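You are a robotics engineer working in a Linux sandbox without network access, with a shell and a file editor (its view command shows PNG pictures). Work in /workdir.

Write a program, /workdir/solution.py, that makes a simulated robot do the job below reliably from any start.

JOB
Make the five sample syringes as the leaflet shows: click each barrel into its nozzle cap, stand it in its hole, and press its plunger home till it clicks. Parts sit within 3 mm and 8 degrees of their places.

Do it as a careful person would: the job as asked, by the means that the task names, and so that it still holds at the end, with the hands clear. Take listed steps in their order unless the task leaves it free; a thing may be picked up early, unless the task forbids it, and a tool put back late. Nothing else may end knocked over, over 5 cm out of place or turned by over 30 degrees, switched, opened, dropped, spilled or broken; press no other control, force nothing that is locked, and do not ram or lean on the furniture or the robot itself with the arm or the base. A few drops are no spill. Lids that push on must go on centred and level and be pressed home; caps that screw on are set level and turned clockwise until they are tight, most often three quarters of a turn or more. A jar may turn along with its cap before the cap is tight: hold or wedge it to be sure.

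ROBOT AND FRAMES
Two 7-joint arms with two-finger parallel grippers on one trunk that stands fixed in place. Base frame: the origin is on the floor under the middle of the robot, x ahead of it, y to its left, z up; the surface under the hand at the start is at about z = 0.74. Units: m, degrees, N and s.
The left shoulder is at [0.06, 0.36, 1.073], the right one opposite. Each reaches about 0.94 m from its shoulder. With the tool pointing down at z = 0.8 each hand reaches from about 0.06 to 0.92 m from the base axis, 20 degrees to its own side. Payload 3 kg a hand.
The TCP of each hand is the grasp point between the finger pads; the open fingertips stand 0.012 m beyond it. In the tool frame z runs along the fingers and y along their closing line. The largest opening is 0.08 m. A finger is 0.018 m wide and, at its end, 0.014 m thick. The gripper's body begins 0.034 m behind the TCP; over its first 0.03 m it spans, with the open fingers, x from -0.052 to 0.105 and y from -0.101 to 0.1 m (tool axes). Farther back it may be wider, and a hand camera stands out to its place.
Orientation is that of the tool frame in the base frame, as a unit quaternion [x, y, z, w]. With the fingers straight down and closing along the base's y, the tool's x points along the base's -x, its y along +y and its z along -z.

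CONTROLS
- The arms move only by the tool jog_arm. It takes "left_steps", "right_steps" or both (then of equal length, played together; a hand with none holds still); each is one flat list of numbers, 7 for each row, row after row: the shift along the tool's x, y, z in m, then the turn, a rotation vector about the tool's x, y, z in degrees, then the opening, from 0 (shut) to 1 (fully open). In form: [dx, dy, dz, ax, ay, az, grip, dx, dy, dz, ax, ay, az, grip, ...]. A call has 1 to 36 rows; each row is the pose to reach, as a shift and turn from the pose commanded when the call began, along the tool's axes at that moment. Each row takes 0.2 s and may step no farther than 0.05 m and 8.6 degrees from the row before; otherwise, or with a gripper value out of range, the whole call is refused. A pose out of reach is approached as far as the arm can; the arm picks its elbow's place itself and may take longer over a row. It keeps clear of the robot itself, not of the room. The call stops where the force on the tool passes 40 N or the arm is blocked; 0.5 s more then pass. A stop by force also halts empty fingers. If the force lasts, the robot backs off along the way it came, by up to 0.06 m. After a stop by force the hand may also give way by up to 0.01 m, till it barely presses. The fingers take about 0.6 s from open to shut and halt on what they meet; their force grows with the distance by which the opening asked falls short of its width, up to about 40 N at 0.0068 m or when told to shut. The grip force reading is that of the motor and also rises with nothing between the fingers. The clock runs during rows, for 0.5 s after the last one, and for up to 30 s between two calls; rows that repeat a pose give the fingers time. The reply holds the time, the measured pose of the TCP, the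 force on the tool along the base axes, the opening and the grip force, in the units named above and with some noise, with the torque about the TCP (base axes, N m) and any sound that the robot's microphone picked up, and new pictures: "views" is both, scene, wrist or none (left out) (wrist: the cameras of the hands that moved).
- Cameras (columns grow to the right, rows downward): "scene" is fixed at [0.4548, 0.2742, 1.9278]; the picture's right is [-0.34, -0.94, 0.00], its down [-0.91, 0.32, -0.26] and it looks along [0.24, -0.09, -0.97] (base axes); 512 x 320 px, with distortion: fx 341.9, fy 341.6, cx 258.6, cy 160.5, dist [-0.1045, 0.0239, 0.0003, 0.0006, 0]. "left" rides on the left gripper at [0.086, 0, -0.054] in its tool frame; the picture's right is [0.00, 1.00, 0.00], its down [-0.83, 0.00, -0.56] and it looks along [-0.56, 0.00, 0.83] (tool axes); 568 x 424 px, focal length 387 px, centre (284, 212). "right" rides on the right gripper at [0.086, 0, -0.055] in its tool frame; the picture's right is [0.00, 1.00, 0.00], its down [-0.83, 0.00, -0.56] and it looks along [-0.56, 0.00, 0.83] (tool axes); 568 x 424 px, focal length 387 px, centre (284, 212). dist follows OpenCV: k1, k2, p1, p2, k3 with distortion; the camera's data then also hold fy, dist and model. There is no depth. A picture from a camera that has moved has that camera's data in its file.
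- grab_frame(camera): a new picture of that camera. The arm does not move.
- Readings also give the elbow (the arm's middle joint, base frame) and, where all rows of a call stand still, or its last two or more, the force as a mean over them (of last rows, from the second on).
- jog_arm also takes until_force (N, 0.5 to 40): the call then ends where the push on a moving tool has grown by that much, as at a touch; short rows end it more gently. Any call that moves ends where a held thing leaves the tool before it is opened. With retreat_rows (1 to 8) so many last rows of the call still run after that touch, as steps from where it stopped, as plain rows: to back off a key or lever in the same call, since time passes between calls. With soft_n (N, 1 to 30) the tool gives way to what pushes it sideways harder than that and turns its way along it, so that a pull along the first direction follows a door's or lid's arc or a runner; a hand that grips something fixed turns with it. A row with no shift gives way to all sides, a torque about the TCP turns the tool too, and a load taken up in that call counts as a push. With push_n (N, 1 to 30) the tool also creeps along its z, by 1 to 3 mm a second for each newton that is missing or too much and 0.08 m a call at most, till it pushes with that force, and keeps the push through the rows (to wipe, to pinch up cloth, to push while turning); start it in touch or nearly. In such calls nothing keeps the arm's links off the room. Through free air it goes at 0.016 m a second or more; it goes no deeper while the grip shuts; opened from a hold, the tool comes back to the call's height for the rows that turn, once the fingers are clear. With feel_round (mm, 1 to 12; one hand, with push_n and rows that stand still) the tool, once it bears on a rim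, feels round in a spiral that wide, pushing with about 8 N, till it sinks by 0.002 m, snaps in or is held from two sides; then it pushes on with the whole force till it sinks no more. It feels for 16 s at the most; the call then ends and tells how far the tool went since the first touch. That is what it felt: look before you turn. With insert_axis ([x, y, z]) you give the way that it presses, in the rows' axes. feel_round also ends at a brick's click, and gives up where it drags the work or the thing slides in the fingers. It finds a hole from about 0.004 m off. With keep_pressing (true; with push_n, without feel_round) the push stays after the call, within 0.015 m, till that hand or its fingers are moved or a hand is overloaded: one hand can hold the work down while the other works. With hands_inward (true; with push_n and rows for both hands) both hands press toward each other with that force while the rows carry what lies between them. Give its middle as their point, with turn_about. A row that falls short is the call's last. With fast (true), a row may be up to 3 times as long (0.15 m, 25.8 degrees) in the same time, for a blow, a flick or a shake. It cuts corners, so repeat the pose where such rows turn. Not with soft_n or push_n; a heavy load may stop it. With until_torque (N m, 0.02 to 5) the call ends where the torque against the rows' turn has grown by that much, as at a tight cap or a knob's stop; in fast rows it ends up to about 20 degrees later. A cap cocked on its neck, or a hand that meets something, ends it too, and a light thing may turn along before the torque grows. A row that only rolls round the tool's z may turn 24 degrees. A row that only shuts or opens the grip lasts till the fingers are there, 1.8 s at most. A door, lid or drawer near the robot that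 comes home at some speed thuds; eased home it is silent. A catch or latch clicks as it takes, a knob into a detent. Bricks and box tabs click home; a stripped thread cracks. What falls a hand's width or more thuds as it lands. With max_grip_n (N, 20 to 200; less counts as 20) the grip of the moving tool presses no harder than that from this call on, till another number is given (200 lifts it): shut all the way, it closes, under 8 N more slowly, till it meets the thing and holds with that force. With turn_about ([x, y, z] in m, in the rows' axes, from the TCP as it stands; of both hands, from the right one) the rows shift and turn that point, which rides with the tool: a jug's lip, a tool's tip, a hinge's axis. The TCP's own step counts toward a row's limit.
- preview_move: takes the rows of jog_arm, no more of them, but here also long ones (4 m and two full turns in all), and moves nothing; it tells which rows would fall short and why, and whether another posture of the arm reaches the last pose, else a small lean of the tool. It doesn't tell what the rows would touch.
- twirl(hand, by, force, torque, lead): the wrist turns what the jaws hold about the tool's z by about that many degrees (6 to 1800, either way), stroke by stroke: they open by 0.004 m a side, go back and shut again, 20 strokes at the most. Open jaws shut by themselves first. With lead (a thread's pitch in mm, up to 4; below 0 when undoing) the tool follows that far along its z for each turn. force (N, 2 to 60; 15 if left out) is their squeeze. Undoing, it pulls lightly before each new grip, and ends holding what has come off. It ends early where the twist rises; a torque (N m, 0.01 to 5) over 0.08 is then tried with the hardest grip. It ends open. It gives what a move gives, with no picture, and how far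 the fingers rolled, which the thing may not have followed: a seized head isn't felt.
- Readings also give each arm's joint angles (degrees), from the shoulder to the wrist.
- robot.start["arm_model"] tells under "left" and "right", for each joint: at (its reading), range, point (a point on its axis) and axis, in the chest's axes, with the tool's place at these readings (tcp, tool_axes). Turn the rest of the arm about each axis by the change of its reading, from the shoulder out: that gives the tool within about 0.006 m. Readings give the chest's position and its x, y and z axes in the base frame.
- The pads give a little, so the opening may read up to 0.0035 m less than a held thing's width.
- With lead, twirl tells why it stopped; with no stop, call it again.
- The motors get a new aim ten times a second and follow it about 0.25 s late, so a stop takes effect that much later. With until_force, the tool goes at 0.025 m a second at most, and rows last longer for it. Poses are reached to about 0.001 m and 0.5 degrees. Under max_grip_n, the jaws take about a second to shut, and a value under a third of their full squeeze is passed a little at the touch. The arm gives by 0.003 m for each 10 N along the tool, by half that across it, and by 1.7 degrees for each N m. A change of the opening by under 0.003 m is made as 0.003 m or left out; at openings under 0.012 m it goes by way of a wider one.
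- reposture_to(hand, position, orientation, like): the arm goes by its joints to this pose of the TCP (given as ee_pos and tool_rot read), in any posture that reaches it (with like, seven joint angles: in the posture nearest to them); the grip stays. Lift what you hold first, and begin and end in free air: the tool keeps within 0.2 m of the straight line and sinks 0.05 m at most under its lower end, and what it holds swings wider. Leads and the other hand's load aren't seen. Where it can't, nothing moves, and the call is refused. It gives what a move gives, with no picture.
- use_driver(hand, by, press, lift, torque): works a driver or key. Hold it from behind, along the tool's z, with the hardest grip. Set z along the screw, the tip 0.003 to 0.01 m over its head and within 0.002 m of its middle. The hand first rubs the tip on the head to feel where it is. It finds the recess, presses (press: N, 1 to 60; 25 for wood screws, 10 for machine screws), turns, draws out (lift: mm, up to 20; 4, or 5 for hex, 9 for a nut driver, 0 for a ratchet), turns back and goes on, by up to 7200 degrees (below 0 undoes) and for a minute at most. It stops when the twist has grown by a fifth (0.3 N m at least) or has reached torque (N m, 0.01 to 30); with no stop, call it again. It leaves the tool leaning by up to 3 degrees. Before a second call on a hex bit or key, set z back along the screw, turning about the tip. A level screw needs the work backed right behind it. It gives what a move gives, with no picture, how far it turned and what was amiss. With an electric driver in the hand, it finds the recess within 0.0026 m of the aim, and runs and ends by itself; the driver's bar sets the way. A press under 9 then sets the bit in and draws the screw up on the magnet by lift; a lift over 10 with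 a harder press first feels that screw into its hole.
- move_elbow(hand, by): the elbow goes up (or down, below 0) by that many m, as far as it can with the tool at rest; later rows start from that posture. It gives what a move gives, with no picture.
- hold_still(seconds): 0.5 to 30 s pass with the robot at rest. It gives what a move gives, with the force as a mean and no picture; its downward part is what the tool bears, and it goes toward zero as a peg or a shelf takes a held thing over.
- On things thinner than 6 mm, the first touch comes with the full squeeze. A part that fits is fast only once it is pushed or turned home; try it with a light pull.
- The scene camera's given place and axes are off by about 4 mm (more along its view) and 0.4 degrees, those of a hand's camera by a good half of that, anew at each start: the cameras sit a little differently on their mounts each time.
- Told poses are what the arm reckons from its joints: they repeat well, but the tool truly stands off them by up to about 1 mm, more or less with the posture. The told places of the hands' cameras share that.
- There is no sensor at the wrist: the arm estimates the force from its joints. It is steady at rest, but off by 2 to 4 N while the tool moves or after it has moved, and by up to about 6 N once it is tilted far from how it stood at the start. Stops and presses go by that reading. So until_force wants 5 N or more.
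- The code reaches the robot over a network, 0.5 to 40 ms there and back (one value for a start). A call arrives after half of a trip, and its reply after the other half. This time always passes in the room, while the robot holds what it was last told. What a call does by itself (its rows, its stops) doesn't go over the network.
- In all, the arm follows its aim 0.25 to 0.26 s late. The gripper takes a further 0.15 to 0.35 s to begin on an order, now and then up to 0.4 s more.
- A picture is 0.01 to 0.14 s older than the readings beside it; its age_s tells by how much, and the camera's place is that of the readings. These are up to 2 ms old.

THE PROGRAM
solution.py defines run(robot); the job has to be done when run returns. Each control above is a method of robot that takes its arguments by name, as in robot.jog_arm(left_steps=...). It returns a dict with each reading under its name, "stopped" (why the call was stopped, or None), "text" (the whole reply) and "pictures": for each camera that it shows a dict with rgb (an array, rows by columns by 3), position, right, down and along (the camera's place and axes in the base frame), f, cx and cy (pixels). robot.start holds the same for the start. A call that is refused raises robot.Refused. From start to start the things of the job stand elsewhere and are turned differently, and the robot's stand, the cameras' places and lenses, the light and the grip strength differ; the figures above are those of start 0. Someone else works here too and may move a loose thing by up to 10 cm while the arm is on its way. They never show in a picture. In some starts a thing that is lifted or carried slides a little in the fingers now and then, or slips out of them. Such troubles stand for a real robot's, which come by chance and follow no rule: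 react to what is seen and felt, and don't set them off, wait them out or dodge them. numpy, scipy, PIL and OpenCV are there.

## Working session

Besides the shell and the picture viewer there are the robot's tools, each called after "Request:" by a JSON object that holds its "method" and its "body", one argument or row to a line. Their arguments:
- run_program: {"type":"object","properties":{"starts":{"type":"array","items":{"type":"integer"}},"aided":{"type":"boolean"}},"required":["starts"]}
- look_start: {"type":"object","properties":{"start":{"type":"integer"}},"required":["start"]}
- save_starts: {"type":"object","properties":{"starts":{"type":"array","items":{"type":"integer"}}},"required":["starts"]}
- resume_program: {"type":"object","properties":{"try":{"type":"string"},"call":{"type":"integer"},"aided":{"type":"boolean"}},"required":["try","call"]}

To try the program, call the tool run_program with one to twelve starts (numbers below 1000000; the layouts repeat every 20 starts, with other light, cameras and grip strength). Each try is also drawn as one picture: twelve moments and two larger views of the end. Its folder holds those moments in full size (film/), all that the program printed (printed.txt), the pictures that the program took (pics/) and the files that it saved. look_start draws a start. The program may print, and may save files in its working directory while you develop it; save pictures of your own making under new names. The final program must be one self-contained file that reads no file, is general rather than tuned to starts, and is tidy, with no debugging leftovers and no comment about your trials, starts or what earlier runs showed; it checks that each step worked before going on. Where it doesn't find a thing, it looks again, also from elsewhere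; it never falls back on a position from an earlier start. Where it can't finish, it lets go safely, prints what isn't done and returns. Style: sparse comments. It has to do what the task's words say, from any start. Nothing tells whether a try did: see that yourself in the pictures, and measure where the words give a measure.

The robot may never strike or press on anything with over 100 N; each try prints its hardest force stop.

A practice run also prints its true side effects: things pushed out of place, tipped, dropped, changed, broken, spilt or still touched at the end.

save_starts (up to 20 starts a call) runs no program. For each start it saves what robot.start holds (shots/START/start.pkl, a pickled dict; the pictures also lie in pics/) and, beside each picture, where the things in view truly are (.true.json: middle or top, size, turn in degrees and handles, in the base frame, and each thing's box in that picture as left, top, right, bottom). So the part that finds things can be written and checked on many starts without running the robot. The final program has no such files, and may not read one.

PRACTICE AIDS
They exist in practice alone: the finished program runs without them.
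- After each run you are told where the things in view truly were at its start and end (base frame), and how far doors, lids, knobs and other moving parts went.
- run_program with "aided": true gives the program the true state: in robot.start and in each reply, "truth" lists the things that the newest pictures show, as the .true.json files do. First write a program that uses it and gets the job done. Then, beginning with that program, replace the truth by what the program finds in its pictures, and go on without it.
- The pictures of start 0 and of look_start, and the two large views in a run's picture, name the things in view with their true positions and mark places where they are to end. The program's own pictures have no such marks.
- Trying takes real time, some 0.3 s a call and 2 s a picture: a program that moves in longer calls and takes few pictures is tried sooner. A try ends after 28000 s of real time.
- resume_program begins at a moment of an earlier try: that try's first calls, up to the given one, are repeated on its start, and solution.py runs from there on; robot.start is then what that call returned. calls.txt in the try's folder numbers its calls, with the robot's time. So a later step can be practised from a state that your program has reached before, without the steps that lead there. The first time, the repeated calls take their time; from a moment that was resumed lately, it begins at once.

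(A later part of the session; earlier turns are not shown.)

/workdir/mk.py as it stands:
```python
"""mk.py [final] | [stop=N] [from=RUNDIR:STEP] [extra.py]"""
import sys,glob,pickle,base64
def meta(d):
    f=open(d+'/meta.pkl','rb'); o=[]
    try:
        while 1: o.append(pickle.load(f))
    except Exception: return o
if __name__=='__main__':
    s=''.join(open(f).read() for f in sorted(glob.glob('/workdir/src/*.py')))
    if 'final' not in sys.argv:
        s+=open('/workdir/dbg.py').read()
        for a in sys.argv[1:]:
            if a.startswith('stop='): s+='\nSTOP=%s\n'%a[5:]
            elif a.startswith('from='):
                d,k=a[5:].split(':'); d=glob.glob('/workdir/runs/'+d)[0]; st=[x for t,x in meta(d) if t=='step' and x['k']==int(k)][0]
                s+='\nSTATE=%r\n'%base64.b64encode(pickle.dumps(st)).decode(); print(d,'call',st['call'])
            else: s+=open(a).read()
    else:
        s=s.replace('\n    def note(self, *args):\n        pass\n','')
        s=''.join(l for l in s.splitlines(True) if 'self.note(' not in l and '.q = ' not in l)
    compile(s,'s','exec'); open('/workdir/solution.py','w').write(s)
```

Request:
{"method": "run_program", "body": {
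  "starts": [219,300,301,304,306,308,313,314,315,317],
  "aided": true
}}

```text
start 219: the program ran to its end; ended at 1347 s after 855 calls; force stops 0; side effects: none; picture: runs/019_start219/film.png
truly, at the start (base frame, m): nozzle cap middle [0.777, -0.15, 0.753], turned -111.0 degrees; nozzle cap middle [0.684, -0.106, 0.753], turned 117.0 degrees; nozzle cap middle [0.726, 0.141, 0.753], turned -106.0 degrees; nozzle cap middle [0.632, 0.401, 0.753], turned 66.0 degrees; nozzle cap middle [0.609, 0.231, 0.753], turned -118.0 degrees; five millilitre barrel middle [0.744, 0.067, 0.779], turned -165.0 degrees; plunger middle [0.608, -0.173, 0.779], turned 21.0 degrees; ten millilitre barrel middle [0.667, 0.393, 0.766], turned -131.0 degrees; plunger middle [0.691, -0.386, 0.8], turned -90.0 degrees; twenty millilitre barrel middle [0.672, 0.263, 0.753], turned 23.0 degrees; plunger middle [0.832, -0.21, 0.795], turned -101.0 degrees; thirty millilitre barrel middle [0.653, 0.58, 0.755], turned 174.0 degrees; plunger middle [0.622, -0.275, 0.799], turned 153.0 degrees; sixty millilitre barrel middle [0.82, 0.323, 0.757], turned -1.0 degrees; plunger middle [0.725, -0.054, 0.808], turned 98.0 degrees; plunger holder middle [0.69, -0.278, 0.757], turned -90.0 degrees
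truly, at the end (base frame, m): nozzle cap middle [0.78, 0.158, 0.757], turned 55.0 degrees; nozzle cap middle [0.78, 0.104, 0.757], turned 46.0 degrees; nozzle cap middle [0.78, 0.05, 0.757], turned -103.0 degrees; nozzle cap middle [0.78, -0.004, 0.757], turned 92.0 degrees; nozzle cap middle [0.78, -0.058, 0.757], turned -33.0 degrees; five millilitre barrel middle [0.78, 0.158, 0.797], turned -107.0 degrees; plunger middle [0.78, 0.158, 0.812], turned -29.0 degrees; ten millilitre barrel middle [0.78, 0.104, 0.81], turned -176.0 degrees; plunger middle [0.78, 0.104, 0.825], turned -131.0 degrees; twenty millilitre barrel middle [0.78, 0.05, 0.813], turned -140.0 degrees; plunger middle [0.78, 0.05, 0.828], turned -95.0 degrees; thirty millilitre barrel middle [0.78, -0.004, 0.817], turned -168.0 degrees; plunger middle [0.78, -0.004, 0.832], turned 117.0 degrees; sixty millilitre barrel middle [0.78, -0.058, 0.826], turned -114.0 degrees; plunger middle [0.78, -0.058, 0.841], turned 117.0 degrees
All five syringes are made.
steps 39 calls 855 pics 145 clock 1346.7 cpu 206

start 300: the program ran to its end; ended at 1252 s after 769 calls; force stops 0; side effects: none; picture: runs/019_start300/film.png
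truly, at the start (base frame, m): nozzle cap middle [0.841, 0.318, 0.753], turned -96.0 degrees; nozzle cap middle [0.879, 0.041, 0.753], turned 27.0 degrees; nozzle cap middle [0.592, 0.132, 0.753], turned 88.0 degrees; nozzle cap middle [0.668, 0.371, 0.753], turned 27.0 degrees; nozzle cap middle [0.71, -0.102, 0.753], turned -105.0 degrees; five millilitre barrel middle [0.716, 0.069, 0.749], turned -3.0 degrees; plunger middle [0.715, -0.141, 0.779], turned -133.0 degrees; ten millilitre barrel middle [0.653, 0.678, 0.751], turned 54.0 degrees; plunger middle [0.812, -0.274, 0.8], turned -108.0 degrees; twenty millilitre barrel middle [0.865, 0.469, 0.753], turned -158.0 degrees; plunger middle [0.606, -0.224, 0.795], turned 99.0 degrees; thirty millilitre barrel middle [0.62, 0.473, 0.755], turned -124.0 degrees; plunger middle [0.793, -0.363, 0.799], turned -126.0 degrees; sixty millilitre barrel middle [0.672, 0.616, 0.757], turned -114.0 degrees; plunger middle [0.724, -0.016, 0.808], turned 155.0 degrees; plunger holder middle [0.846, -0.171, 0.757], turned -108.0 degrees
truly, at the end (base frame, m): nozzle cap middle [0.78, 0.208, 0.757], turned -98.0 degrees; nozzle cap middle [0.779, 0.154, 0.757], turned -22.0 degrees; nozzle cap middle [0.78, 0.1, 0.757], turned 163.0 degrees; nozzle cap middle [0.78, 0.046, 0.757], turned 64.0 degrees; nozzle cap middle [0.78, -0.008, 0.757], turned -93.0 degrees; five millilitre barrel middle [0.78, 0.208, 0.797], turned -142.0 degrees; plunger middle [0.78, 0.208, 0.812], turned 155.0 degrees; ten millilitre barrel middle [0.78, 0.154, 0.81], turned -163.0 degrees; plunger middle [0.78, 0.154, 0.825], turned -29.0 degrees; twenty millilitre barrel middle [0.78, 0.1, 0.813], turned -175.0 degrees; plunger middle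 [0.78, 0.1, 0.828], turned 80.0 degrees; thirty millilitre barrel middle [0.78, 0.046, 0.817], turned -146.0 degrees; plunger middle [0.78, 0.046, 0.832], turned -101.0 degrees; sixty millilitre barrel middle [0.78, -0.008, 0.826], turned -77.0 degrees; plunger middle [0.78, -0.008, 0.841], turned 151.0 degrees
All five syringes are made.
steps 39 calls 769 pics 122 clock 1252.3 cpu 191

start 301: the program ran to its end; ended at 1168 s after 736 calls; force stops 0; side effects: none; picture: runs/019_start301/film.png
truly, at the start (base frame, m): nozzle cap middle [0.631, 0.442, 0.753], turned 113.0 degrees; nozzle cap middle [0.596, 0.048, 0.753], turned -117.0 degrees; nozzle cap middle [0.601, 0.335, 0.753], turned 153.0 degrees; nozzle cap middle [0.853, 0.406, 0.753], turned 73.0 degrees; nozzle cap middle [0.672, -0.073, 0.753], turned -137.0 degrees; five millilitre barrel middle [0.772, 0.643, 0.749], turned 2.0 degrees; plunger middle [0.744, 0.047, 0.779], turned 0.0 degrees; ten millilitre barrel middle [0.602, 0.386, 0.751], turned -81.0 degrees; plunger middle [0.763, -0.321, 0.8], turned -98.0 degrees; twenty millilitre barrel middle [0.609, 0.279, 0.753], turned -86.0 degrees; plunger middle [0.67, -0.32, 0.795], turned 26.0 degrees; thirty millilitre barrel middle [0.651, 0.636, 0.755], turned 58.0 degrees; plunger middle [0.646, -0.204, 0.799], turned 106.0 degrees; sixty millilitre barrel middle [0.783, 0.289, 0.757], turned 116.0 degrees; plunger middle [0.759, -0.427, 0.808], turned -158.0 degrees; plunger holder middle [0.779, -0.214, 0.757], turned -98.0 degrees
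truly, at the end (base frame, m): nozzle cap middle [0.78, 0.208, 0.757], turned 141.0 degrees; nozzle cap middle [0.78, 0.154, 0.757], turned -104.0 degrees; nozzle cap middle [0.78, 0.1, 0.757], turned -168.0 degrees; nozzle cap middle [0.78, 0.046, 0.757], turned 31.0 degrees; nozzle cap middle [0.78, -0.008, 0.757], turned -77.0 degrees; five millilitre barrel middle [0.78, 0.208, 0.797], turned 168.0 degrees; plunger middle [0.78, 0.208, 0.812], turned -57.0 degrees; ten millilitre barrel middle [0.78, 0.154, 0.81], turned -138.0 degrees; plunger middle [0.78, 0.154, 0.825], turned -33.0 degrees; twenty millilitre barrel middle [0.78, 0.1, 0.813], turned -135.0 degrees; plunger middle [0.78, 0.1, 0.828], turned 59.0 degrees; thirty millilitre barrel middle [0.78, 0.046, 0.817], turned -167.0 degrees; plunger middle [0.78, 0.046, 0.832], turned 87.0 degrees; sixty millilitre barrel middle [0.78, -0.008, 0.826], turned -106.0 degrees; plunger middle [0.78, -0.008, 0.841], turned -111.0 degrees
All five syringes are made.
steps 37 calls 736 pics 123 clock 1167.9 cpu 173

start 304: the program ran to its end; ended at 1253 s after 785 calls; force stops 0; side effects: none; picture: runs/019_start304/film.png
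truly, at the start (base frame, m): nozzle cap middle [0.564, -0.174, 0.753], turned 66.0 degrees; nozzle cap middle [0.671, 0.078, 0.753], turned -66.0 degrees; nozzle cap middle [0.808, -0.033, 0.753], turned 68.0 degrees; nozzle cap middle [0.679, 0.306, 0.753], turned -131.0 degrees; nozzle cap middle [0.677, 0.124, 0.753], turned -179.0 degrees; five millilitre barrel middle [0.885, 0.423, 0.749], turned 171.0 degrees; plunger middle [0.81, -0.14, 0.779], turned 55.0 degrees; ten millilitre barrel middle [0.55, 0.183, 0.751], turned 155.0 degrees; plunger middle [0.68, -0.443, 0.8], turned -90.0 degrees; twenty millilitre barrel middle [0.64, 0.157, 0.753], turned -110.0 degrees; plunger middle [0.616, -0.427, 0.795], turned 83.0 degrees; thirty millilitre barrel middle [0.63, 0.51, 0.755], turned 8.0 degrees; plunger middle [0.599, -0.245, 0.799], turned -176.0 degrees; sixty millilitre barrel middle [0.678, 0.276, 0.757], turned -130.0 degrees; plunger middle [0.675, -0.068, 0.808], turned 106.0 degrees; plunger holder middle [0.68, -0.335, 0.757], turned -90.0 degrees
truly, at the end (base frame, m): nozzle cap middle [0.73, 0.107, 0.757], turned -2.0 degrees; nozzle cap middle [0.73, 0.054, 0.757], turned -13.0 degrees; nozzle cap middle [0.73, -0.001, 0.757], turned 67.0 degrees; nozzle cap middle [0.73, -0.054, 0.757], turned -108.0 degrees; nozzle cap middle [0.73, -0.108, 0.757], turned -142.0 degrees; five millilitre barrel middle [0.73, 0.108, 0.797], turned -35.0 degrees; plunger middle [0.73, 0.108, 0.812], turned 12.0 degrees; ten millilitre barrel middle [0.73, 0.054, 0.81], turned -133.0 degrees; plunger middle [0.73, 0.054, 0.825], turned 32.0 degrees; twenty millilitre barrel middle [0.73, 0.0, 0.813], turned 57.0 degrees; plunger middle [0.73, 0.0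, 0.828], turned -168.0 degrees; thirty millilitre barrel middle [0.73, -0.054, 0.817], turned -163.0 degrees; plunger middle [0.73, -0.054, 0.832], turned 122.0 degrees; sixty millilitre barrel middle [0.73, -0.108, 0.826], turned 168.0 degrees; plunger middle [0.73, -0.108, 0.841], turned 153.0 degrees; plunger holder middle [0.68, -0.335, 0.757], turned -90.0 degrees
All five syringes are made.
steps 41 calls 785 pics 127 clock 1252.5 cpu 200

start 306: the program ran to its end; ended at 1448 s after 892 calls; force stops 0; side effects: none; picture: runs/019_start306/film.png
truly, at the start (base frame, m): nozzle cap middle [0.659, -0.1, 0.753], turned -72.0 degrees; nozzle cap middle [0.562, -0.238, 0.753], turned 156.0 degrees; nozzle cap middle [0.664, 0.116, 0.753], turned -34.0 degrees; nozzle cap middle [0.625, -0.175, 0.753], turned -21.0 degrees; nozzle cap middle [0.742, 0.231, 0.753], turned -85.0 degrees; five millilitre barrel middle [0.613, 0.238, 0.749], turned 138.0 degrees; plunger middle [0.851, -0.202, 0.779], turned 48.0 degrees; ten millilitre barrel middle [0.568, 0.332, 0.751], turned -3.0 degrees; plunger middle [0.69, -0.423, 0.8], turned -88.0 degrees; twenty millilitre barrel middle [0.812, 0.215, 0.753], turned 180.0 degrees; plunger middle [0.85, -0.48, 0.795], turned -60.0 degrees; thirty millilitre barrel middle [0.71, 0.526, 0.755], turned 125.0 degrees; plunger middle [0.567, -0.484, 0.799], turned 38.0 degrees; sixty millilitre barrel middle [0.678, 0.004, 0.758], turned -178.0 degrees; plunger middle [0.577, -0.313, 0.808], turned -49.0 degrees; cap holder middle [0.6, 0.0, 0.749], turned -90.0 degrees
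truly, at the end (base frame, m): nozzle cap middle [0.729, 0.108, 0.757], turned -145.0 degrees; nozzle cap middle [0.73, 0.054, 0.757], turned 179.0 degrees; nozzle cap middle [0.73, 0.0, 0.757], turned 26.0 degrees; nozzle cap middle [0.73, -0.054, 0.757], turned -81.0 degrees; nozzle cap middle [0.73, -0.108, 0.757], turned -49.0 degrees; five millilitre barrel middle [0.73, 0.108, 0.797], turned -175.0 degrees; plunger middle [0.73, 0.108, 0.812], turned 107.0 degrees; ten millilitre barrel middle [0.73, 0.054, 0.81], turned -139.0 degrees; plunger middle [0.73, 0.054, 0.825], turned -124.0 degrees; twenty millilitre barrel middle [0.73, 0.0, 0.813], turned -138.0 degrees; plunger middle [0.73, 0.0, 0.828], turned -1.0 degrees; thirty millilitre barrel middle [0.73, -0.054, 0.817], turned 88.0 degrees; plunger middle [0.73, -0.054, 0.832], turned -18.0 degrees; sixty millilitre barrel middle [0.73, -0.108, 0.826], turned -1.0 degrees; plunger middle [0.73, -0.108, 0.841], turned -138.0 degrees; barrel holder middle [0.68, 0.335, 0.758], turned -90.0 degrees
Trying again: the fingers did not close on the 60 ml barrel.
Trying again: the fingers did not close on the 60 ml barrel.
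Trying again: the fingers did not close on the 60 ml barrel.
Trying again: the fingers did not close on the 60 ml barrel.
Trying again: the fingers did not close on the 60 ml barrel.
Trying again: the fingers did not close on the 60 ml barrel.
Trying again: the 30 ml barrel slipped out of the fingers.
All five syringes are made.
steps 47 calls 892 pics 137 clock 1448.0 cpu 269

start 308: the program ran to its end; ended at 1292 s after 812 calls; force stops 0; side effects: none; picture: runs/019_start308/film.png
truly, at the start (base frame, m): nozzle cap middle [0.539, 0.025, 0.753], turned -43.0 degrees; nozzle cap middle [0.555, -0.033, 0.753], turned 151.0 degrees; nozzle cap middle [0.776, 0.394, 0.753], turned 112.0 degrees; nozzle cap middle [0.595, -0.02, 0.753], turned 11.0 degrees; nozzle cap middle [0.591, 0.32, 0.753], turned -115.0 degrees; five millilitre barrel middle [0.762, 0.675, 0.749], turned -57.0 degrees; plunger middle [0.776, 0.222, 0.779], turned -75.0 degrees; ten millilitre barrel middle [0.575, 0.561, 0.751], turned 84.0 degrees; plunger middle [0.68, -0.293, 0.8], turned -90.0 degrees; twenty millilitre barrel middle [0.673, 0.271, 0.753], turned 170.0 degrees; plunger middle [0.774, -0.116, 0.795], turned 135.0 degrees; thirty millilitre barrel middle [0.572, 0.433, 0.755], turned -132.0 degrees; plunger middle [0.576, -0.225, 0.799], turned 28.0 degrees; sixty millilitre barrel middle [0.657, 0.692, 0.757], turned -48.0 degrees; plunger middle [0.587, -0.089, 0.808], turned -29.0 degrees; plunger holder middle [0.68, -0.185, 0.757], turned -90.0 degrees
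truly, at the end (base frame, m): nozzle cap middle [0.73, 0.258, 0.757], turned -55.0 degrees; nozzle cap middle [0.73, 0.204, 0.757], turned 163.0 degrees; nozzle cap middle [0.73, 0.15, 0.757], turned 150.0 degrees; nozzle cap middle [0.73, 0.096, 0.757], turned -177.0 degrees; nozzle cap middle [0.73, 0.042, 0.757], turned -58.0 degrees; five millilitre barrel middle [0.73, 0.258, 0.797], turned -174.0 degrees; plunger middle [0.73, 0.258, 0.812], turned 141.0 degrees; ten millilitre barrel middle [0.73, 0.204, 0.81], turned -150.0 degrees; plunger middle [0.73, 0.204, 0.825], turned -165.0 degrees; twenty millilitre barrel middle [0.73, 0.15, 0.813], turned 163.0 degrees; plunger middle [0.73, 0.15, 0.828], turned 155.0 degrees; thirty millilitre barrel middle [0.73, 0.096, 0.817], turned -26.0 degrees; plunger middle [0.73, 0.096, 0.832], turned -11.0 degrees; sixty millilitre barrel middle [0.73, 0.042, 0.826], turned -152.0 degrees; plunger middle [0.73, 0.042, 0.841], turned -17.0 degrees; barrel holder middle [0.68, 0.485, 0.758], turned -90.0 degrees
Trying again: the 30 ml barrel did not go into the rack.
All five syringes are made.
steps 39 calls 812 pics 131 clock 1292.3 cpu 205

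start 313: the program ran to its end; ended at 1264 s after 787 calls; force stops 0; side effects: none; picture: runs/019_start313/film.png
truly, at the start (base frame, m): nozzle cap middle [0.847, 0.261, 0.753], turned 21.0 degrees; nozzle cap middle [0.658, -0.043, 0.753], turned -103.0 degrees; nozzle cap middle [0.586, 0.113, 0.753], turned 97.0 degrees; nozzle cap middle [0.605, 0.076, 0.753], turned -107.0 degrees; nozzle cap middle [0.645, 0.318, 0.753], turned 96.0 degrees; five millilitre barrel middle [0.724, 0.135, 0.749], turned 162.0 degrees; plunger middle [0.614, -0.034, 0.779], turned 165.0 degrees; ten millilitre barrel middle [0.624, 0.442, 0.751], turned -138.0 degrees; plunger middle [0.715, -0.258, 0.8], turned -90.0 degrees; twenty millilitre barrel middle [0.635, 0.502, 0.753], turned -157.0 degrees; plunger middle [0.825, 0.084, 0.795], turned -49.0 degrees; thirty millilitre barrel middle [0.811, 0.527, 0.755], turned -38.0 degrees; plunger middle [0.836, -0.342, 0.799], turned 96.0 degrees; sixty millilitre barrel middle [0.746, 0.683, 0.757], turned 41.0 degrees; plunger middle [0.863, -0.252, 0.808], turned -115.0 degrees; cap holder middle [0.65, 0.15, 0.749], turned -90.0 degrees
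truly, at the end (base frame, m): nozzle cap middle [0.78, 0.258, 0.757], turned 14.0 degrees; nozzle cap middle [0.78, 0.204, 0.757], turned -20.0 degrees; nozzle cap middle [0.78, 0.15, 0.757], turned 167.0 degrees; nozzle cap middle [0.78, 0.096, 0.757], turned -48.0 degrees; nozzle cap middle [0.78, 0.042, 0.757], turned 148.0 degrees; five millilitre barrel middle [0.78, 0.258, 0.797], turned 176.0 degrees; plunger middle [0.78, 0.258, 0.812], turned 160.0 degrees; ten millilitre barrel middle [0.78, 0.204, 0.81], turned -139.0 degrees; plunger middle [0.78, 0.204, 0.825], turned -95.0 degrees; twenty millilitre barrel middle [0.78, 0.15, 0.813], turned -164.0 degrees; plunger middle [0.78, 0.15, 0.828], turned -92.0 degrees; thirty millilitre barrel middle [0.78, 0.096, 0.817], turned -121.0 degrees; plunger middle [0.78, 0.096, 0.832], turned 135.0 degrees; sixty millilitre barrel middle [0.78, 0.042, 0.826], turned -147.0 degrees; plunger middle [0.78, 0.042, 0.841], turned -42.0 degrees
Trying again: the 20 ml barrel has shifted in the fingers.
Trying again: the 5 ml plunger has shifted in the fingers.
All five syringes are made.
steps 41 calls 787 pics 129 clock 1264.3 cpu 200

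start 314: the program ran to its end; ended at 1245 s after 792 calls; force stops 0; side effects: none; picture: runs/019_start314/film.png
truly, at the start (base frame, m): nozzle cap middle [0.723, 0.154, 0.753], turned 15.0 degrees; nozzle cap middle [0.709, 0.037, 0.753], turned 40.0 degrees; nozzle cap middle [0.593, 0.42, 0.753], turned -47.0 degrees; nozzle cap middle [0.71, 0.259, 0.753], turned -89.0 degrees; nozzle cap middle [0.581, 0.073, 0.753], turned 132.0 degrees; five millilitre barrel middle [0.649, 0.477, 0.749], turned 51.0 degrees; plunger middle [0.698, -0.209, 0.779], turned 79.0 degrees; ten millilitre barrel middle [0.687, 0.579, 0.751], turned -69.0 degrees; plunger middle [0.864, -0.345, 0.8], turned -64.0 degrees; twenty millilitre barrel middle [0.834, 0.531, 0.753], turned -156.0 degrees; plunger middle [0.661, -0.082, 0.795], turned -173.0 degrees; thirty millilitre barrel middle [0.664, 0.371, 0.755], turned -173.0 degrees; plunger middle [0.714, -0.424, 0.799], turned 4.0 degrees; sixty millilitre barrel middle [0.631, 0.535, 0.758], turned -120.0 degrees; plunger middle [0.627, -0.305, 0.808], turned -43.0 degrees; barrel holder middle [0.73, 0.435, 0.758], turned -90.0 degrees
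truly, at the end (base frame, m): nozzle cap middle [0.78, 0.208, 0.757], turned -26.0 degrees; nozzle cap middle [0.78, 0.154, 0.757], turned 40.0 degrees; nozzle cap middle [0.78, 0.1, 0.757], turned 13.0 degrees; nozzle cap middle [0.78, 0.046, 0.757], turned -53.0 degrees; nozzle cap middle [0.78, -0.008, 0.757], turned -179.0 degrees; five millilitre barrel middle [0.78, 0.208, 0.797], turned -166.0 degrees; plunger middle [0.78, 0.208, 0.812], turned 90.0 degrees; ten millilitre barrel middle [0.78, 0.154, 0.81], turned -120.0 degrees; plunger middle [0.78, 0.154, 0.825], turned -14.0 degrees; twenty millilitre barrel middle [0.78, 0.1, 0.813], turned 177.0 degrees; plunger middle [0.78, 0.1, 0.828], turned 162.0 degrees; thirty millilitre barrel middle [0.78, 0.046, 0.817], turned -138.0 degrees; plunger middle [0.78, 0.046, 0.832], turned -13.0 degrees; sixty millilitre barrel middle [0.78, -0.008, 0.826], turned 166.0 degrees; plunger middle [0.78, -0.008, 0.841], turned -119.0 degrees
All five syringes are made.
steps 41 calls 792 pics 123 clock 1244.9 cpu 187

start 315: the program ran to its end; ended at 1087 s after 682 calls; force stops 0; side effects: none; picture: runs/019_start315/film.png
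truly, at the start (base frame, m): nozzle cap middle [0.628, 0.046, 0.753], turned 52.0 degrees; nozzle cap middle [0.721, 0.011, 0.753], turned -97.0 degrees; nozzle cap middle [0.588, -0.242, 0.753], turned 64.0 degrees; nozzle cap middle [0.605, 0.108, 0.753], turned 23.0 degrees; nozzle cap middle [0.713, -0.052, 0.753], turned 20.0 degrees; five millilitre barrel middle [0.625, 0.189, 0.749], turned -40.0 degrees; plunger middle [0.683, -0.352, 0.779], turned -98.0 degrees; ten millilitre barrel middle [0.699, 0.236, 0.751], turned 5.0 degrees; plunger middle [0.797, -0.564, 0.8], turned -110.0 degrees; twenty millilitre barrel middle [0.816, 0.379, 0.753], turned 23.0 degrees; plunger middle [0.64, -0.625, 0.795], turned 138.0 degrees; thirty millilitre barrel middle [0.751, 0.101, 0.755], turned -98.0 degrees; plunger middle [0.902, -0.21, 0.799], turned -85.0 degrees; sixty millilitre barrel middle [0.665, 0.43, 0.757], turned 135.0 degrees; plunger middle [0.715, -0.296, 0.808], turned 17.0 degrees; cap holder middle [0.65, -0.1, 0.749], turned -90.0 degrees
truly, at the end (base frame, m): nozzle cap middle [0.78, 0.008, 0.757], turned 99.0 degrees; nozzle cap middle [0.78, -0.046, 0.757], turned -64.0 degrees; nozzle cap middle [0.78, -0.1, 0.757], turned 28.0 degrees; nozzle cap middle [0.78, -0.154, 0.757], turned 95.0 degrees; nozzle cap middle [0.78, -0.208, 0.757], turned 21.0 degrees; five millilitre barrel middle [0.78, 0.008, 0.797], turned -138.0 degrees; plunger middle [0.78, 0.008, 0.812], turned -156.0 degrees; ten millilitre barrel middle [0.78, -0.046, 0.81], turned -141.0 degrees; plunger middle [0.78, -0.046, 0.825], turned -35.0 degrees; twenty millilitre barrel middle [0.78, -0.1, 0.813], turned -150.0 degrees; plunger middle [0.78, -0.1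, 0.828], turned 132.0 degrees; thirty millilitre barrel middle [0.78, -0.154, 0.817], turned -105.0 degrees; plunger middle [0.78, -0.154, 0.832], turned -59.0 degrees; sixty millilitre barrel middle [0.78, -0.208, 0.826], turned -138.0 degrees; plunger middle [0.78, -0.208, 0.841], turned -59.0 degrees
All five syringes are made.
steps 33 calls 682 pics 111 clock 1087.4 cpu 157

start 317: the program ran to its end; ended at 1236 s after 780 calls; force stops 0; side effects: none; picture: runs/019_start317/film.png
truly, at the start (base frame, m): nozzle cap middle [0.54, 0.013, 0.753], turned -177.0 degrees; nozzle cap middle [0.603, 0.146, 0.753], turned -99.0 degrees; nozzle cap middle [0.676, -0.103, 0.753], turned 123.0 degrees; nozzle cap middle [0.672, -0.023, 0.753], turned 175.0 degrees; nozzle cap middle [0.541, -0.034, 0.753], turned -31.0 degrees; five millilitre barrel middle [0.792, 0.324, 0.749], turned 0.0 degrees; plunger middle [0.558, -0.452, 0.779], turned -32.0 degrees; ten millilitre barrel middle [0.839, 0.206, 0.751], turned 164.0 degrees; plunger middle [0.726, -0.52, 0.8], turned -97.0 degrees; twenty millilitre barrel middle [0.894, 0.256, 0.753], turned 35.0 degrees; plunger middle [0.587, -0.349, 0.795], turned -28.0 degrees; thirty millilitre barrel middle [0.575, 0.321, 0.755], turned -54.0 degrees; plunger middle [0.561, -0.288, 0.799], turned -178.0 degrees; sixty millilitre barrel middle [0.574, 0.461, 0.757], turned 157.0 degrees; plunger middle [0.777, -0.162, 0.808], turned 55.0 degrees; barrel holder middle [0.68, 0.285, 0.758], turned -90.0 degrees
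truly, at the end (base frame, m): nozzle cap middle [0.73, 0.058, 0.757], turned -165.0 degrees; nozzle cap middle [0.73, 0.004, 0.757], turned -62.0 degrees; nozzle cap middle [0.73, -0.05, 0.757], turned 159.0 degrees; nozzle cap middle [0.73, -0.104, 0.757], turned 103.0 degrees; nozzle cap middle [0.73, -0.158, 0.757], turned 56.0 degrees; five millilitre barrel middle [0.73, 0.058, 0.797], turned -174.0 degrees; plunger middle [0.73, 0.058, 0.812], turned -97.0 degrees; ten millilitre barrel middle [0.73, 0.004, 0.81], turned -137.0 degrees; plunger middle [0.73, 0.004, 0.825], turned -122.0 degrees; twenty millilitre barrel middle [0.73, -0.05, 0.813], turned 24.0 degrees; plunger middle [0.73, -0.05, 0.828], turned -107.0 degrees; thirty millilitre barrel middle [0.73, -0.104, 0.817], turned -163.0 degrees; plunger middle [0.73, -0.104, 0.832], turned -171.0 degrees; sixty millilitre barrel middle [0.73, -0.158, 0.826], turned -141.0 degrees; plunger middle [0.73, -0.158, 0.841], turned 176.0 degrees
Trying again: the 60 ml barrel slipped out of the fingers.
All five syringes are made.
steps 40 calls 780 pics 130 clock 1235.7 cpu 185
```

```bash
cd /workdir && grep -n "SETBACK\|plan\|STEP" runs/019_start306/log.txt | head -60
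```

```text
38:STEP 0 call 52 clock 70.3 cpu 33 held None
39:  plan 0.5 60 ml barrel right pinch [0.68 0.   0.76] [ 0.8  -0.43]
54:  SETBACK the fingers did not close on the 60 ml barrel
55:STEP 1 call 70 clock 129.7 cpu 55 held None
56:  plan 0.6 60 ml barrel right pinch [0.68 0.   0.76] [ 0.8  -0.43]
72:  SETBACK the fingers did not close on the 60 ml barrel
73:STEP 2 call 89 clock 167.8 cpu 68 held None
74:  plan 0.5 60 ml barrel right pinch [0.68 0.   0.76] [ 0.8  -0.43]
89:  SETBACK the fingers did not close on the 60 ml barrel
90:STEP 3 call 107 clock 209.9 cpu 82 held None
91:  plan 0.5 60 ml barrel right pinch [0.68 0.   0.76] [ 0.8  -0.43]
106:  SETBACK the fingers did not close on the 60 ml barrel
107:STEP 4 call 125 clock 247.2 cpu 96 held None
108:  plan 0.6 60 ml barrel right pinch [0.68 0.   0.76] [ 0.8  -0.43]
123:  SETBACK the fingers did not close on the 60 ml barrel
124:STEP 5 call 143 clock 281.9 cpu 107 held None
125:  plan 0.6 60 ml barrel right pinch [ 0.68 -0.    0.76] [ 0.8  -0.43]
139:  SETBACK the fingers did not close on the 60 ml barrel
140:STEP 6 call 160 clock 318.3 cpu 119 held None
141:  plan 1.1 60 ml barrel right pinch [ 0.68 -0.    0.76] [ 0.8  -0.43]
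155:STEP 7 call 177 clock 354.7 cpu 133 held 60 ml barrel
168:STEP 8 call 191 clock 375.7 cpu 137 held None
169:  plan 0.2 60 ml barrel right 45 [ 0.76 -0.48  0.76] 
182:STEP 9 call 206 clock 404.7 cpu 142 held 60 ml barrel
211:STEP 10 call 235 clock 447.4 cpu 147 held 60 ml barrel
249:STEP 11 call 271 clock 497.1 cpu 151 held None
250:  plan 0.7 20 ml barrel left pinch [0.81 0.22 0.75] [0.63 0.51]
261:STEP 12 call 283 clock 525.0 cpu 161 held 20 ml barrel
273:STEP 13 call 295 clock 545.0 cpu 164 held None
274:  plan 0.2 20 ml barrel left 37 [0.6  0.56 0.75] 
288:STEP 14 call 311 clock 572.5 cpu 168 held 20 ml barrel
315:STEP 15 call 337 clock 606.5 cpu 171 held 20 ml barrel
347:STEP 16 call 367 clock 647.2 cpu 176 held None
348:  plan 0.5 5 ml barrel left 45 [0.61 0.24 0.75] 
364:STEP 17 call 385 clock 674.9 cpu 180 held 5 ml barrel
390:STEP 18 call 410 clock 709.6 cpu 184 held 5 ml barrel
418:STEP 19 call 435 clock 746.7 cpu 188 held None
419:  plan 0.2 30 ml barrel left -90 [0.71 0.53 0.76] [0.73 0.55]
432:STEP 20 call 449 clock 774.0 cpu 194 held 30 ml barrel
446:STEP 21 call 463 clock 790.3 cpu 195 held None
447:  plan 0.5 30 ml barrel left 37 [0.67 0.55 0.76] 
461:STEP 22 call 479 clock 819.2 cpu 200 held 30 ml barrel
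464:  SETBACK the 30 ml barrel slipped out of the fingers
465:STEP 23 call 481 clock 823.5 cpu 202 held None
475:STEP 24 call 494 clock 840.6 cpu 204 held None
476:  plan 1.8 30 ml barrel left 37 [0.67 0.5  0.76] 
492:STEP 25 call 512 clock 872.6 cpu 210 held 30 ml barrel
520:STEP 26 call 539 clock 910.0 cpu 214 held 30 ml barrel
552:STEP 27 call 569 clock 959.0 cpu 219 held None
553:  plan 0.9 10 ml barrel left 65 [0.57 0.33 0.75] 
569:STEP 28 call 587 clock 988.4 cpu 224 held 10 ml barrel
605:STEP 29 call 623 clock 1039.3 cpu 231 held 10 ml barrel
636:STEP 30 call 652 clock 1079.4 cpu 236 held None
646:STEP 31 call 665 clock 1096.2 cpu 237 held None
647:  plan 0.3 5 ml plunger right 20 [ 0.85 -0.2   0.78] 
657:STEP 32 call 676 clock 1112.6 cpu 239 held 5 ml plunger
688:STEP 33 call 704 clock 1146.3 cpu 242 held None
698:STEP 34 call 712 clock 1162.5 cpu 243 held None
699:  plan 0.1 60 ml plunger right 20 [ 0.58 -0.31  0.81] 
711:STEP 35 call 725 clock 1184.2 cpu 246 held 60 ml plunger
```

```bash
cd /workdir && grep -n -B45 -A25 "SETBACK" runs/019_start308/log.txt | cut -c1-220; cat sv.py dev.py
```

```text
184-      c201 jog l [596.3 -17.3 894.6] F [2.3, -1.0, -2.5] w 0.0246   
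185-      c202 rep r [ 450.9 -141.   924.9] F [1.0, 0.6, -2.0] w 0.08   
186-      pic 42 right
187-STEP 7 call 204 clock 331.0 cpu 86 held 30 ml barrel
188-      c205 rep r [ 419.7 -420.5 1099.8] F [1.3, -0.3, -0.3] w 0.08   
189-      c206 rep l [626.8   1.5 983. ] F [1.5, 0.7, -2.0] w 0.0246   
190-      c207 rep l [ 684.7   57.9 1116.4] F [0.9, -2.0, -0.5] w 0.0246   
191-      c208 rep l [727.7  94.5 986.5] F [-0.4, -1.0, 0.1] w 0.0246   
192-      pic 43 left
193-  hold 30 ml barrel q 0.31 foot [ 0.4  -0.24 -0.55] ang -2.8 y 0.4
194-      c211 rep r [ 680.5 -172.8 1050.3] F [-0.6, 1.4, -2.6] w 0.08   
195-      pic 44 right
196-  hold 30 ml barrel q 0.68 foot [ 0.47  0.07 -4.2 ] ang 0.3 y 0.2
197-      c214 jog l [730.3  96.9 946.7] F [-0.6, -1.7, -0.3] w 0.0246 8  
198-      c215 jog l [730.5  96.7 934.3] F [-0.9, -1.8, 0.7] w 0.0246 8  
199-      c216 jog l [730.4  96.7 926.8] F [-1.1, -2.1, 0.3] w 0.0246 8  
200-      pic 45 left
201-      c219 rep r [ 794.9 -146.   966.5] F [0.4, 0.0, -1.3] w 0.08   
202-      pic 46 right
203-      c222 rep r [ 524.1 -259.   948. ] F [0.2, -0.5, -1.7] w 0.08   
204-      c223 rep r [ 554.6 -206.5  938.2] F [0.3, 0.0, -1.5] w 0.08   
205-      pic 47 right
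206-  hold 30 ml barrel q 0.76 foot [ 0.84  0.24 -4.11] ang -0.0 y 0.1
207-  line 30 ml barrel rack [45, 46, 47] corr [2.59 1.34 1.85] foot [ 0.8  -0.14 -1.12] target [730.45 149.8  740.18] [-0.  0.]
208-      c226 jog l [732.9  97.7 923.6] F [-0.9, -0.7, 0.6] w 0.0246   
209-      c227 jog l [733.1  97.6 920.3] F [-1.0, -0.6, 1.2] w 0.0246   
210-  aligned [ 0.18 -0.03  2.01] [-0.05 -0.07]
211-      c228 jog l [732.9  97.4 879.9] F [-2.9, -1.3, -0.5] w 0.0246 11  
212-      c229 jog l [732.7  97.1 871.9] F [-6.3, -0.9, 9.2] w 0.0246 11  
213-      c230 jog l [732.5  97.1 871.8] F [-4.2, -1.3, 3.9] w 0.0246 11  stopped in row 4 (left hand): the force on the tool changed by as much as was asked; the commanded pose now li
214-      c232 jog l [732.6  97.1 871.7] F [-5.0, -1.1, 3.3] w 0.0246 11  stopped in row 4 (left hand): the force on the tool changed by as much as was asked; the commanded pose now li
215-      c234 jog l [732.5  97.8 873.6] F [-2.4, -3.4, -0.3] w 0.0246   
216-      c235 jog l [732.3  97.4 872. ] F [-1.6, -1.6, 1.7] w 0.0246 11  stopped in row 6 (left hand): the force on the tool changed by as much as was asked; the commanded pose now li
217-      c237 jog l [732.5  97.6 872. ] F [-1.9, -2.4, 1.3] w 0.0246 11  stopped in row 5 (left hand): the force on the tool changed by as much as was asked; the commanded pose now li
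218-      c239 jog l [732.7  96.9 874.3] F [-3.1, -2.6, 0.1] w 0.0246   
219-      c240 jog l [732.4  96.5 871.5] F [-5.6, -1.6, 10.4] w 0.0246 11  
220-      c241 jog l [732.2  96.6 871.1] F [-4.2, -2.4, 1.7] w 0.0246 11  stopped in row 4 (left hand): the force on the tool changed by as much as was asked; the commanded pose now li
221-      c243 jog l [732.6  97.  871.8] F [-1.2, -1.5, 3.4] w 0.0246 11  stopped in row 4 (left hand): the force on the tool changed by as much as was asked; the commanded pose now li
222-      c245 jog l [733.1  97.8 873.1] F [-3.7, -2.8, 0.2] w 0.0246   
223-      c246 jog l [733.1  97.7 871.7] F [-2.7, -2.8, 2.2] w 0.0246 11  stopped in row 5 (left hand): the force on the tool changed by as much as was asked; the commanded pose now li
224-      c248 jog l [733.   97.7 871.7] F [-3.5, -2.5, 3.2] w 0.0246 11  stopped in row 4 (left hand): the force on the tool changed by as much as was asked; the commanded pose now li
225-      c250 jog l [733.1  97.5 873. ] F [-5.4, -2.4, -0.8] w 0.0246   
226-      c251 jog l [733.4  97.4 872.2] F [-4.1, -2.8, 2.6] w 0.0246 11  stopped in row 5 (left hand): the force on the tool changed by as much as was asked; the commanded pose now li
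227-      c253 jog l [733.7  97.5 872.1] F [-4.6, -1.9, 3.8] w 0.0246 11  stopped in row 5 (left hand): the force on the tool changed by as much as was asked; the commanded pose now li
228-  inserted 30 ml barrel 0.0124 0.0
229:  SETBACK the 30 ml barrel did not go into the rack
230-STEP 8 call 254 clock 405.6 cpu 96 held 30 ml barrel
231-      c255 rep r [ 419.2 -419.6 1099.7] F [1.3, 1.5, -1.6] w 0.08   
232-      c256 jog l [734.5  98.6 887.2] F [-1.6, -0.5, 0.3] w 0.0246   
233-      c257 jog l [733.5  98.6 985. ] F [-0.1, -0.7, 0.1] w 0.0246   
234-      c258 rep l [732.3  99.  987.4] F [-1.0, -0.6, 1.2] w 0.0246   
235-      pic 48 left
236-  hold 30 ml barrel q 0.29 foot [ 1.99  0.57 -4.38] ang -0.3 y -0.3
237-      c261 rep r [ 779.2 -168.7 1050.3] F [0.3, -0.5, -1.2] w 0.08   
238-      pic 49 right
239-  hold 30 ml barrel q 0.73 foot [ 2.1   0.58 -5.61] ang 2.3 y -0.3
240-      c264 jog l [730.1  94.6 947.4] F [-2.0, -0.6, 1.5] w 0.0246 8  
241-      c265 jog l [729.7  94.9 935.7] F [-0.7, -1.5, 0.8] w 0.0246 8  
242-      c266 jog l [729.9  95.6 927.5] F [-1.1, -1.2, 1.1] w 0.0246 8  
243-      pic 50 left
244-      c269 rep r [ 794.8 -147.6  967.1] F [0.0, 0.3, -2.6] w 0.08   
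245-      pic 51 right
246-      c272 rep r [ 438.  -173.3 1188.3] F [1.3, 0.9, -2.5] w 0.08   
247-      c273 rep r [ 483.2 -152.  1028.5] F [0.6, 2.3, -0.8] w 0.08   
248-      c274 rep r [ 482.5 -151.6  938.6] F [0.2, 1.2, -0.5] w 0.08   
249-      pic 52 right
250-  hold 30 ml barrel q 0.84 foot [ 2.13  0.48 -6.26] ang 3.3 y -0.2
251-  line 30 ml barrel rack [50, 51, 52] corr [-0.24 -1.1   1.62] foot [ 3.49  0.5  -5.19] target [730.38 149.09 740.37] [-0.  0.]
252-      c277 jog l [729.9  93.  925.1] F [-1.3, -2.3, 1.4] w 0.0246   
253-      c278 jog l [729.7  93.  920.8] F [-0.9, -2.0, 1.9] w 0.0246   
254-      c279 jog l [729.3  93.8 924.1] F [-0.5, -1.6, 0.9] w 0.0246   
from dev import *
import sys
o=[]
for a in sys.argv[1:]:
    if '_' in a: R=Run(a)
    else: o.append(overlay(R.view(int(a)),R.at(int(a)).scene.known))
grid(o,2 if len(o)<5 else 3,'a.png')
import glob,pickle,time
for _f in sorted(glob.glob('/workdir/src/*.py')): exec(compile(open(_f).read(),_f,'exec'))
np.set_printoptions(precision=4,suppress=True,linewidth=170)
def cams(s):
    st=pickle.load(open(f'/workdir/shots/{s}/start.pkl','rb')); return {h:Camera(h,st['pictures'][h]) for h in HANDS}
def loadview(f,cameras):
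    d=pickle.load(open(f,'rb')); l=d['last']
    tools={h:pose(l[h+'_ee_pos'],Rotation.from_quat(l[h+'_tool_rot']).as_matrix()) for h in HANDS}
    hand=min(HANDS,key=lambda h:np.linalg.norm(apply(tools[h],[.086,0,-.054])-d['pic']['position']))
    v=View(cameras[hand],d['pic'],tools,l[hand+'_width'],[]); v.truth=d.get('truth'); v.name=f.split('/')[-1]
    return v
SURVEYS={int(d.split('start')[1]):d for d in glob.glob('/workdir/runs/00[78]_*')}
def survey(s):
    c=cams(s); return [loadview(f'{SURVEYS[s]}/s{n:02d}.pkl',c) for n in range(16)]
NAMES=['five','ten','twenty','thirty','sixty']
def true_things(L):
    out={}
    for t in L:
        c=np.array(t['centre']); n=t['name']; tl=np.radians(t['tilt']); d=heading(t['yaw']+90)*np.sin(tl)+UP*np.cos(tl)
        if n=='plunger': th=make_plunger(np.argmin(abs(PLUNGER_L-t['size'][2])))
        elif n=='nozzle cap': th=make_cap([12,13,14,16,17].index(round(t['size'][0]*1e3)))
        elif 'millil' in n: th=make_barrel(NAMES.index(n.split()[0]))
        elif 'holder' not in n: continue
        else:
            th=[h for h in make_holders() if h.kind==n][0]; th.T=pose([*c[:2],.74],about(UP,t['yaw']+90)); out[n]=th
            if 'cap' in n: r=make_rack(); r.T=pose([c[0]+.13,c[1],.74]); out['rack']=r
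            continue
        th.T=pose(c-d*t['size'][2]/2,frame(d)); out[str(th)]=th
    return out
def draw(view,things,others=(),S=2,reach=2,crop=None):
    im=cv2.resize(view.rgb[:,:,::-1].astype(np.uint8),None,fx=S,fy=S,interpolation=cv2.INTER_CUBIC)
    for t in things:
        m=match_edges(view,t,others,reach)
        if not m: continue
        P=view.project(apply(t.world(view.tools),m['own']))
        for a,b in zip(P,m['uv']):
            cv2.circle(im,tuple(((b+.5)*S).astype(int)),1,(0,255,0) if np.linalg.norm(a-b)<1 else (255,0,255),-1)
            cv2.circle(im,tuple(((a+.5)*S).astype(int)),0,(0,0,255),-1)
    return im
def grid(ims,cols,out):
    H=max(i.shape[0] for i in ims);W=max(i.shape[1] for i in ims)
    ims=[cv2.copyMakeBorder(i,0,H-i.shape[0],0,W-i.shape[1],0) for i in ims]
    while len(ims)%cols: ims.append(ims[0]*0)
    cv2.imwrite('/workdir/view/'+out,np.vstack([np.hstack(ims[i:i+cols]) for i in range(0,len(ims),cols)]))
def all_things(): return [make_rack()]+make_holders()+[make_leaflet()]+[mk(i) for mk in(make_plunger,make_barrel,make_cap) for i in range(5)]
def found(s):
    F=pickle.load(open(f'/workdir/view/found{s}.pkl','rb')); return [t.at(F[str(t)]) for t in all_things() if str(t) in F]
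PAL=np.array([(60,60,255),(255,120,50),(60,220,255),(80,220,80),(30,130,255),(255,255,255),(0,0,0),(60,60,60),(0,0,0),(110,70,40)],np.uint8)
def crops(V,p,R=40,S=3):
    o=[]
    for v in V:
        uv=v.project(p)
        if v.shows(uv,-20): o.append(cv2.resize(np.vstack([cv2.getRectSubPix(a,(2*R,2*R),tuple(uv.round()+.5)) for a in(v.rgb[...,::-1].astype(np.uint8),PAL[v.surfaces])]),None,fx=S,fy=S,interpolation=0))
    return o
from mk import meta
exec(open('/workdir/dbg.py').read().split('BaseJob=Job')[0])
class Run:
    def __init__(s,d):
        s.d=glob.glob('/workdir/runs/'+d)[0]; M=meta(s.d); s.V=[x for t,x in M if t=='view']; s.S={x['k']:x for t,x in M if t=='step'}
        s.P=[p for p in sorted(glob.glob(s.d+'/pics/*.png'),key=lambda p:int(p.split('/')[-1].split('_')[0])) if '/000_' not in p]
    def job(s,st):
        class R: Refused=KeyError
        R.start={'chest position':st['chest'],'chest axes':np.eye(3),'arm_model':st['model'],'pictures':{h:{'rgb':np.full((424,568,3),100)} for h in HANDS}}
        for h in HANDS: R.start.update({h+'_ee_pos':st['tools'][h][:3,3],h+'_tool_rot':Rotation.from_matrix(st['tools'][h][:3,:3]).as_quat(),h+'_width':st['widths'][h],h+'_joint angles':st['joints'][h]})
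        j=Job(R); load_scene(j.scene,st['scene']); j.grip=st['grip'] and Grip(*st['grip']); j.destination=st['dest']
        for h in HANDS: j.cameras[h].mount,j.cameras[h].gain=st['cams'][h]
        j.by={str(t):t for t in j.scene.things}; return j
    def step(s,k): return s.job(s.S[k])
    def at(s,n): return s.job(s.V[n])
    def view(s,n):
        st=s.V[n]; j=s.job(st); h=st['hand']
        v=View(j.cameras[h],dict(rgb=cv2.imread(s.P[n])[...,::-1],f=st['f'],cx=st['c'][0],cy=st['c'][1]),j.tools,j.widths[h],j.shape(other_hand(h))); v.truth=st['truth']; v.n=n; return v
def overlay(v,things,S=1):
    im=cv2.resize(v.rgb[:,:,::-1].astype(np.uint8),None,fx=S,fy=S,interpolation=cv2.INTER_CUBIC)
    for t in things:
        T=t.world(v.tools); p=apply(T,outline(t,local(T,v.eye),.002)[0]); p=p[unhidden(p,v.eye,things,v.tools)]
        for a in v.project(p):
            if abs(a).max()<2000: cv2.circle(im,tuple(((a+.5)*S).astype(int).tolist()),0 if S<1.5 else 1,(255,0,255),-1)
    cv2.putText(im,str(v.n),(4,16),0,.55,(0,255,255),1); return im
def topview(things,c,R=.17,N=400,extra=()):
    g=np.linspace(R,-R,N); P=np.dstack([*np.meshgrid(c[0]+g,c[1]+g,indexing='ij'),np.full((N,N),.74)]).reshape(-1,3); eye=np.array([c[0],c[1],50.])
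    rays=unit(P-eye); d,o,s=cast(list(things)+list(extra),None,eye,rays); z=eye[2]+d*rays[:,2]
    im=(LOOKS[s,:3]*LOOKS[s,3:]*255*np.clip(.8+(z[:,None]-.74)*5,0,1.3)).clip(0,255).reshape(N,N,3)[...,::-1].astype(np.uint8).copy(); return im
```

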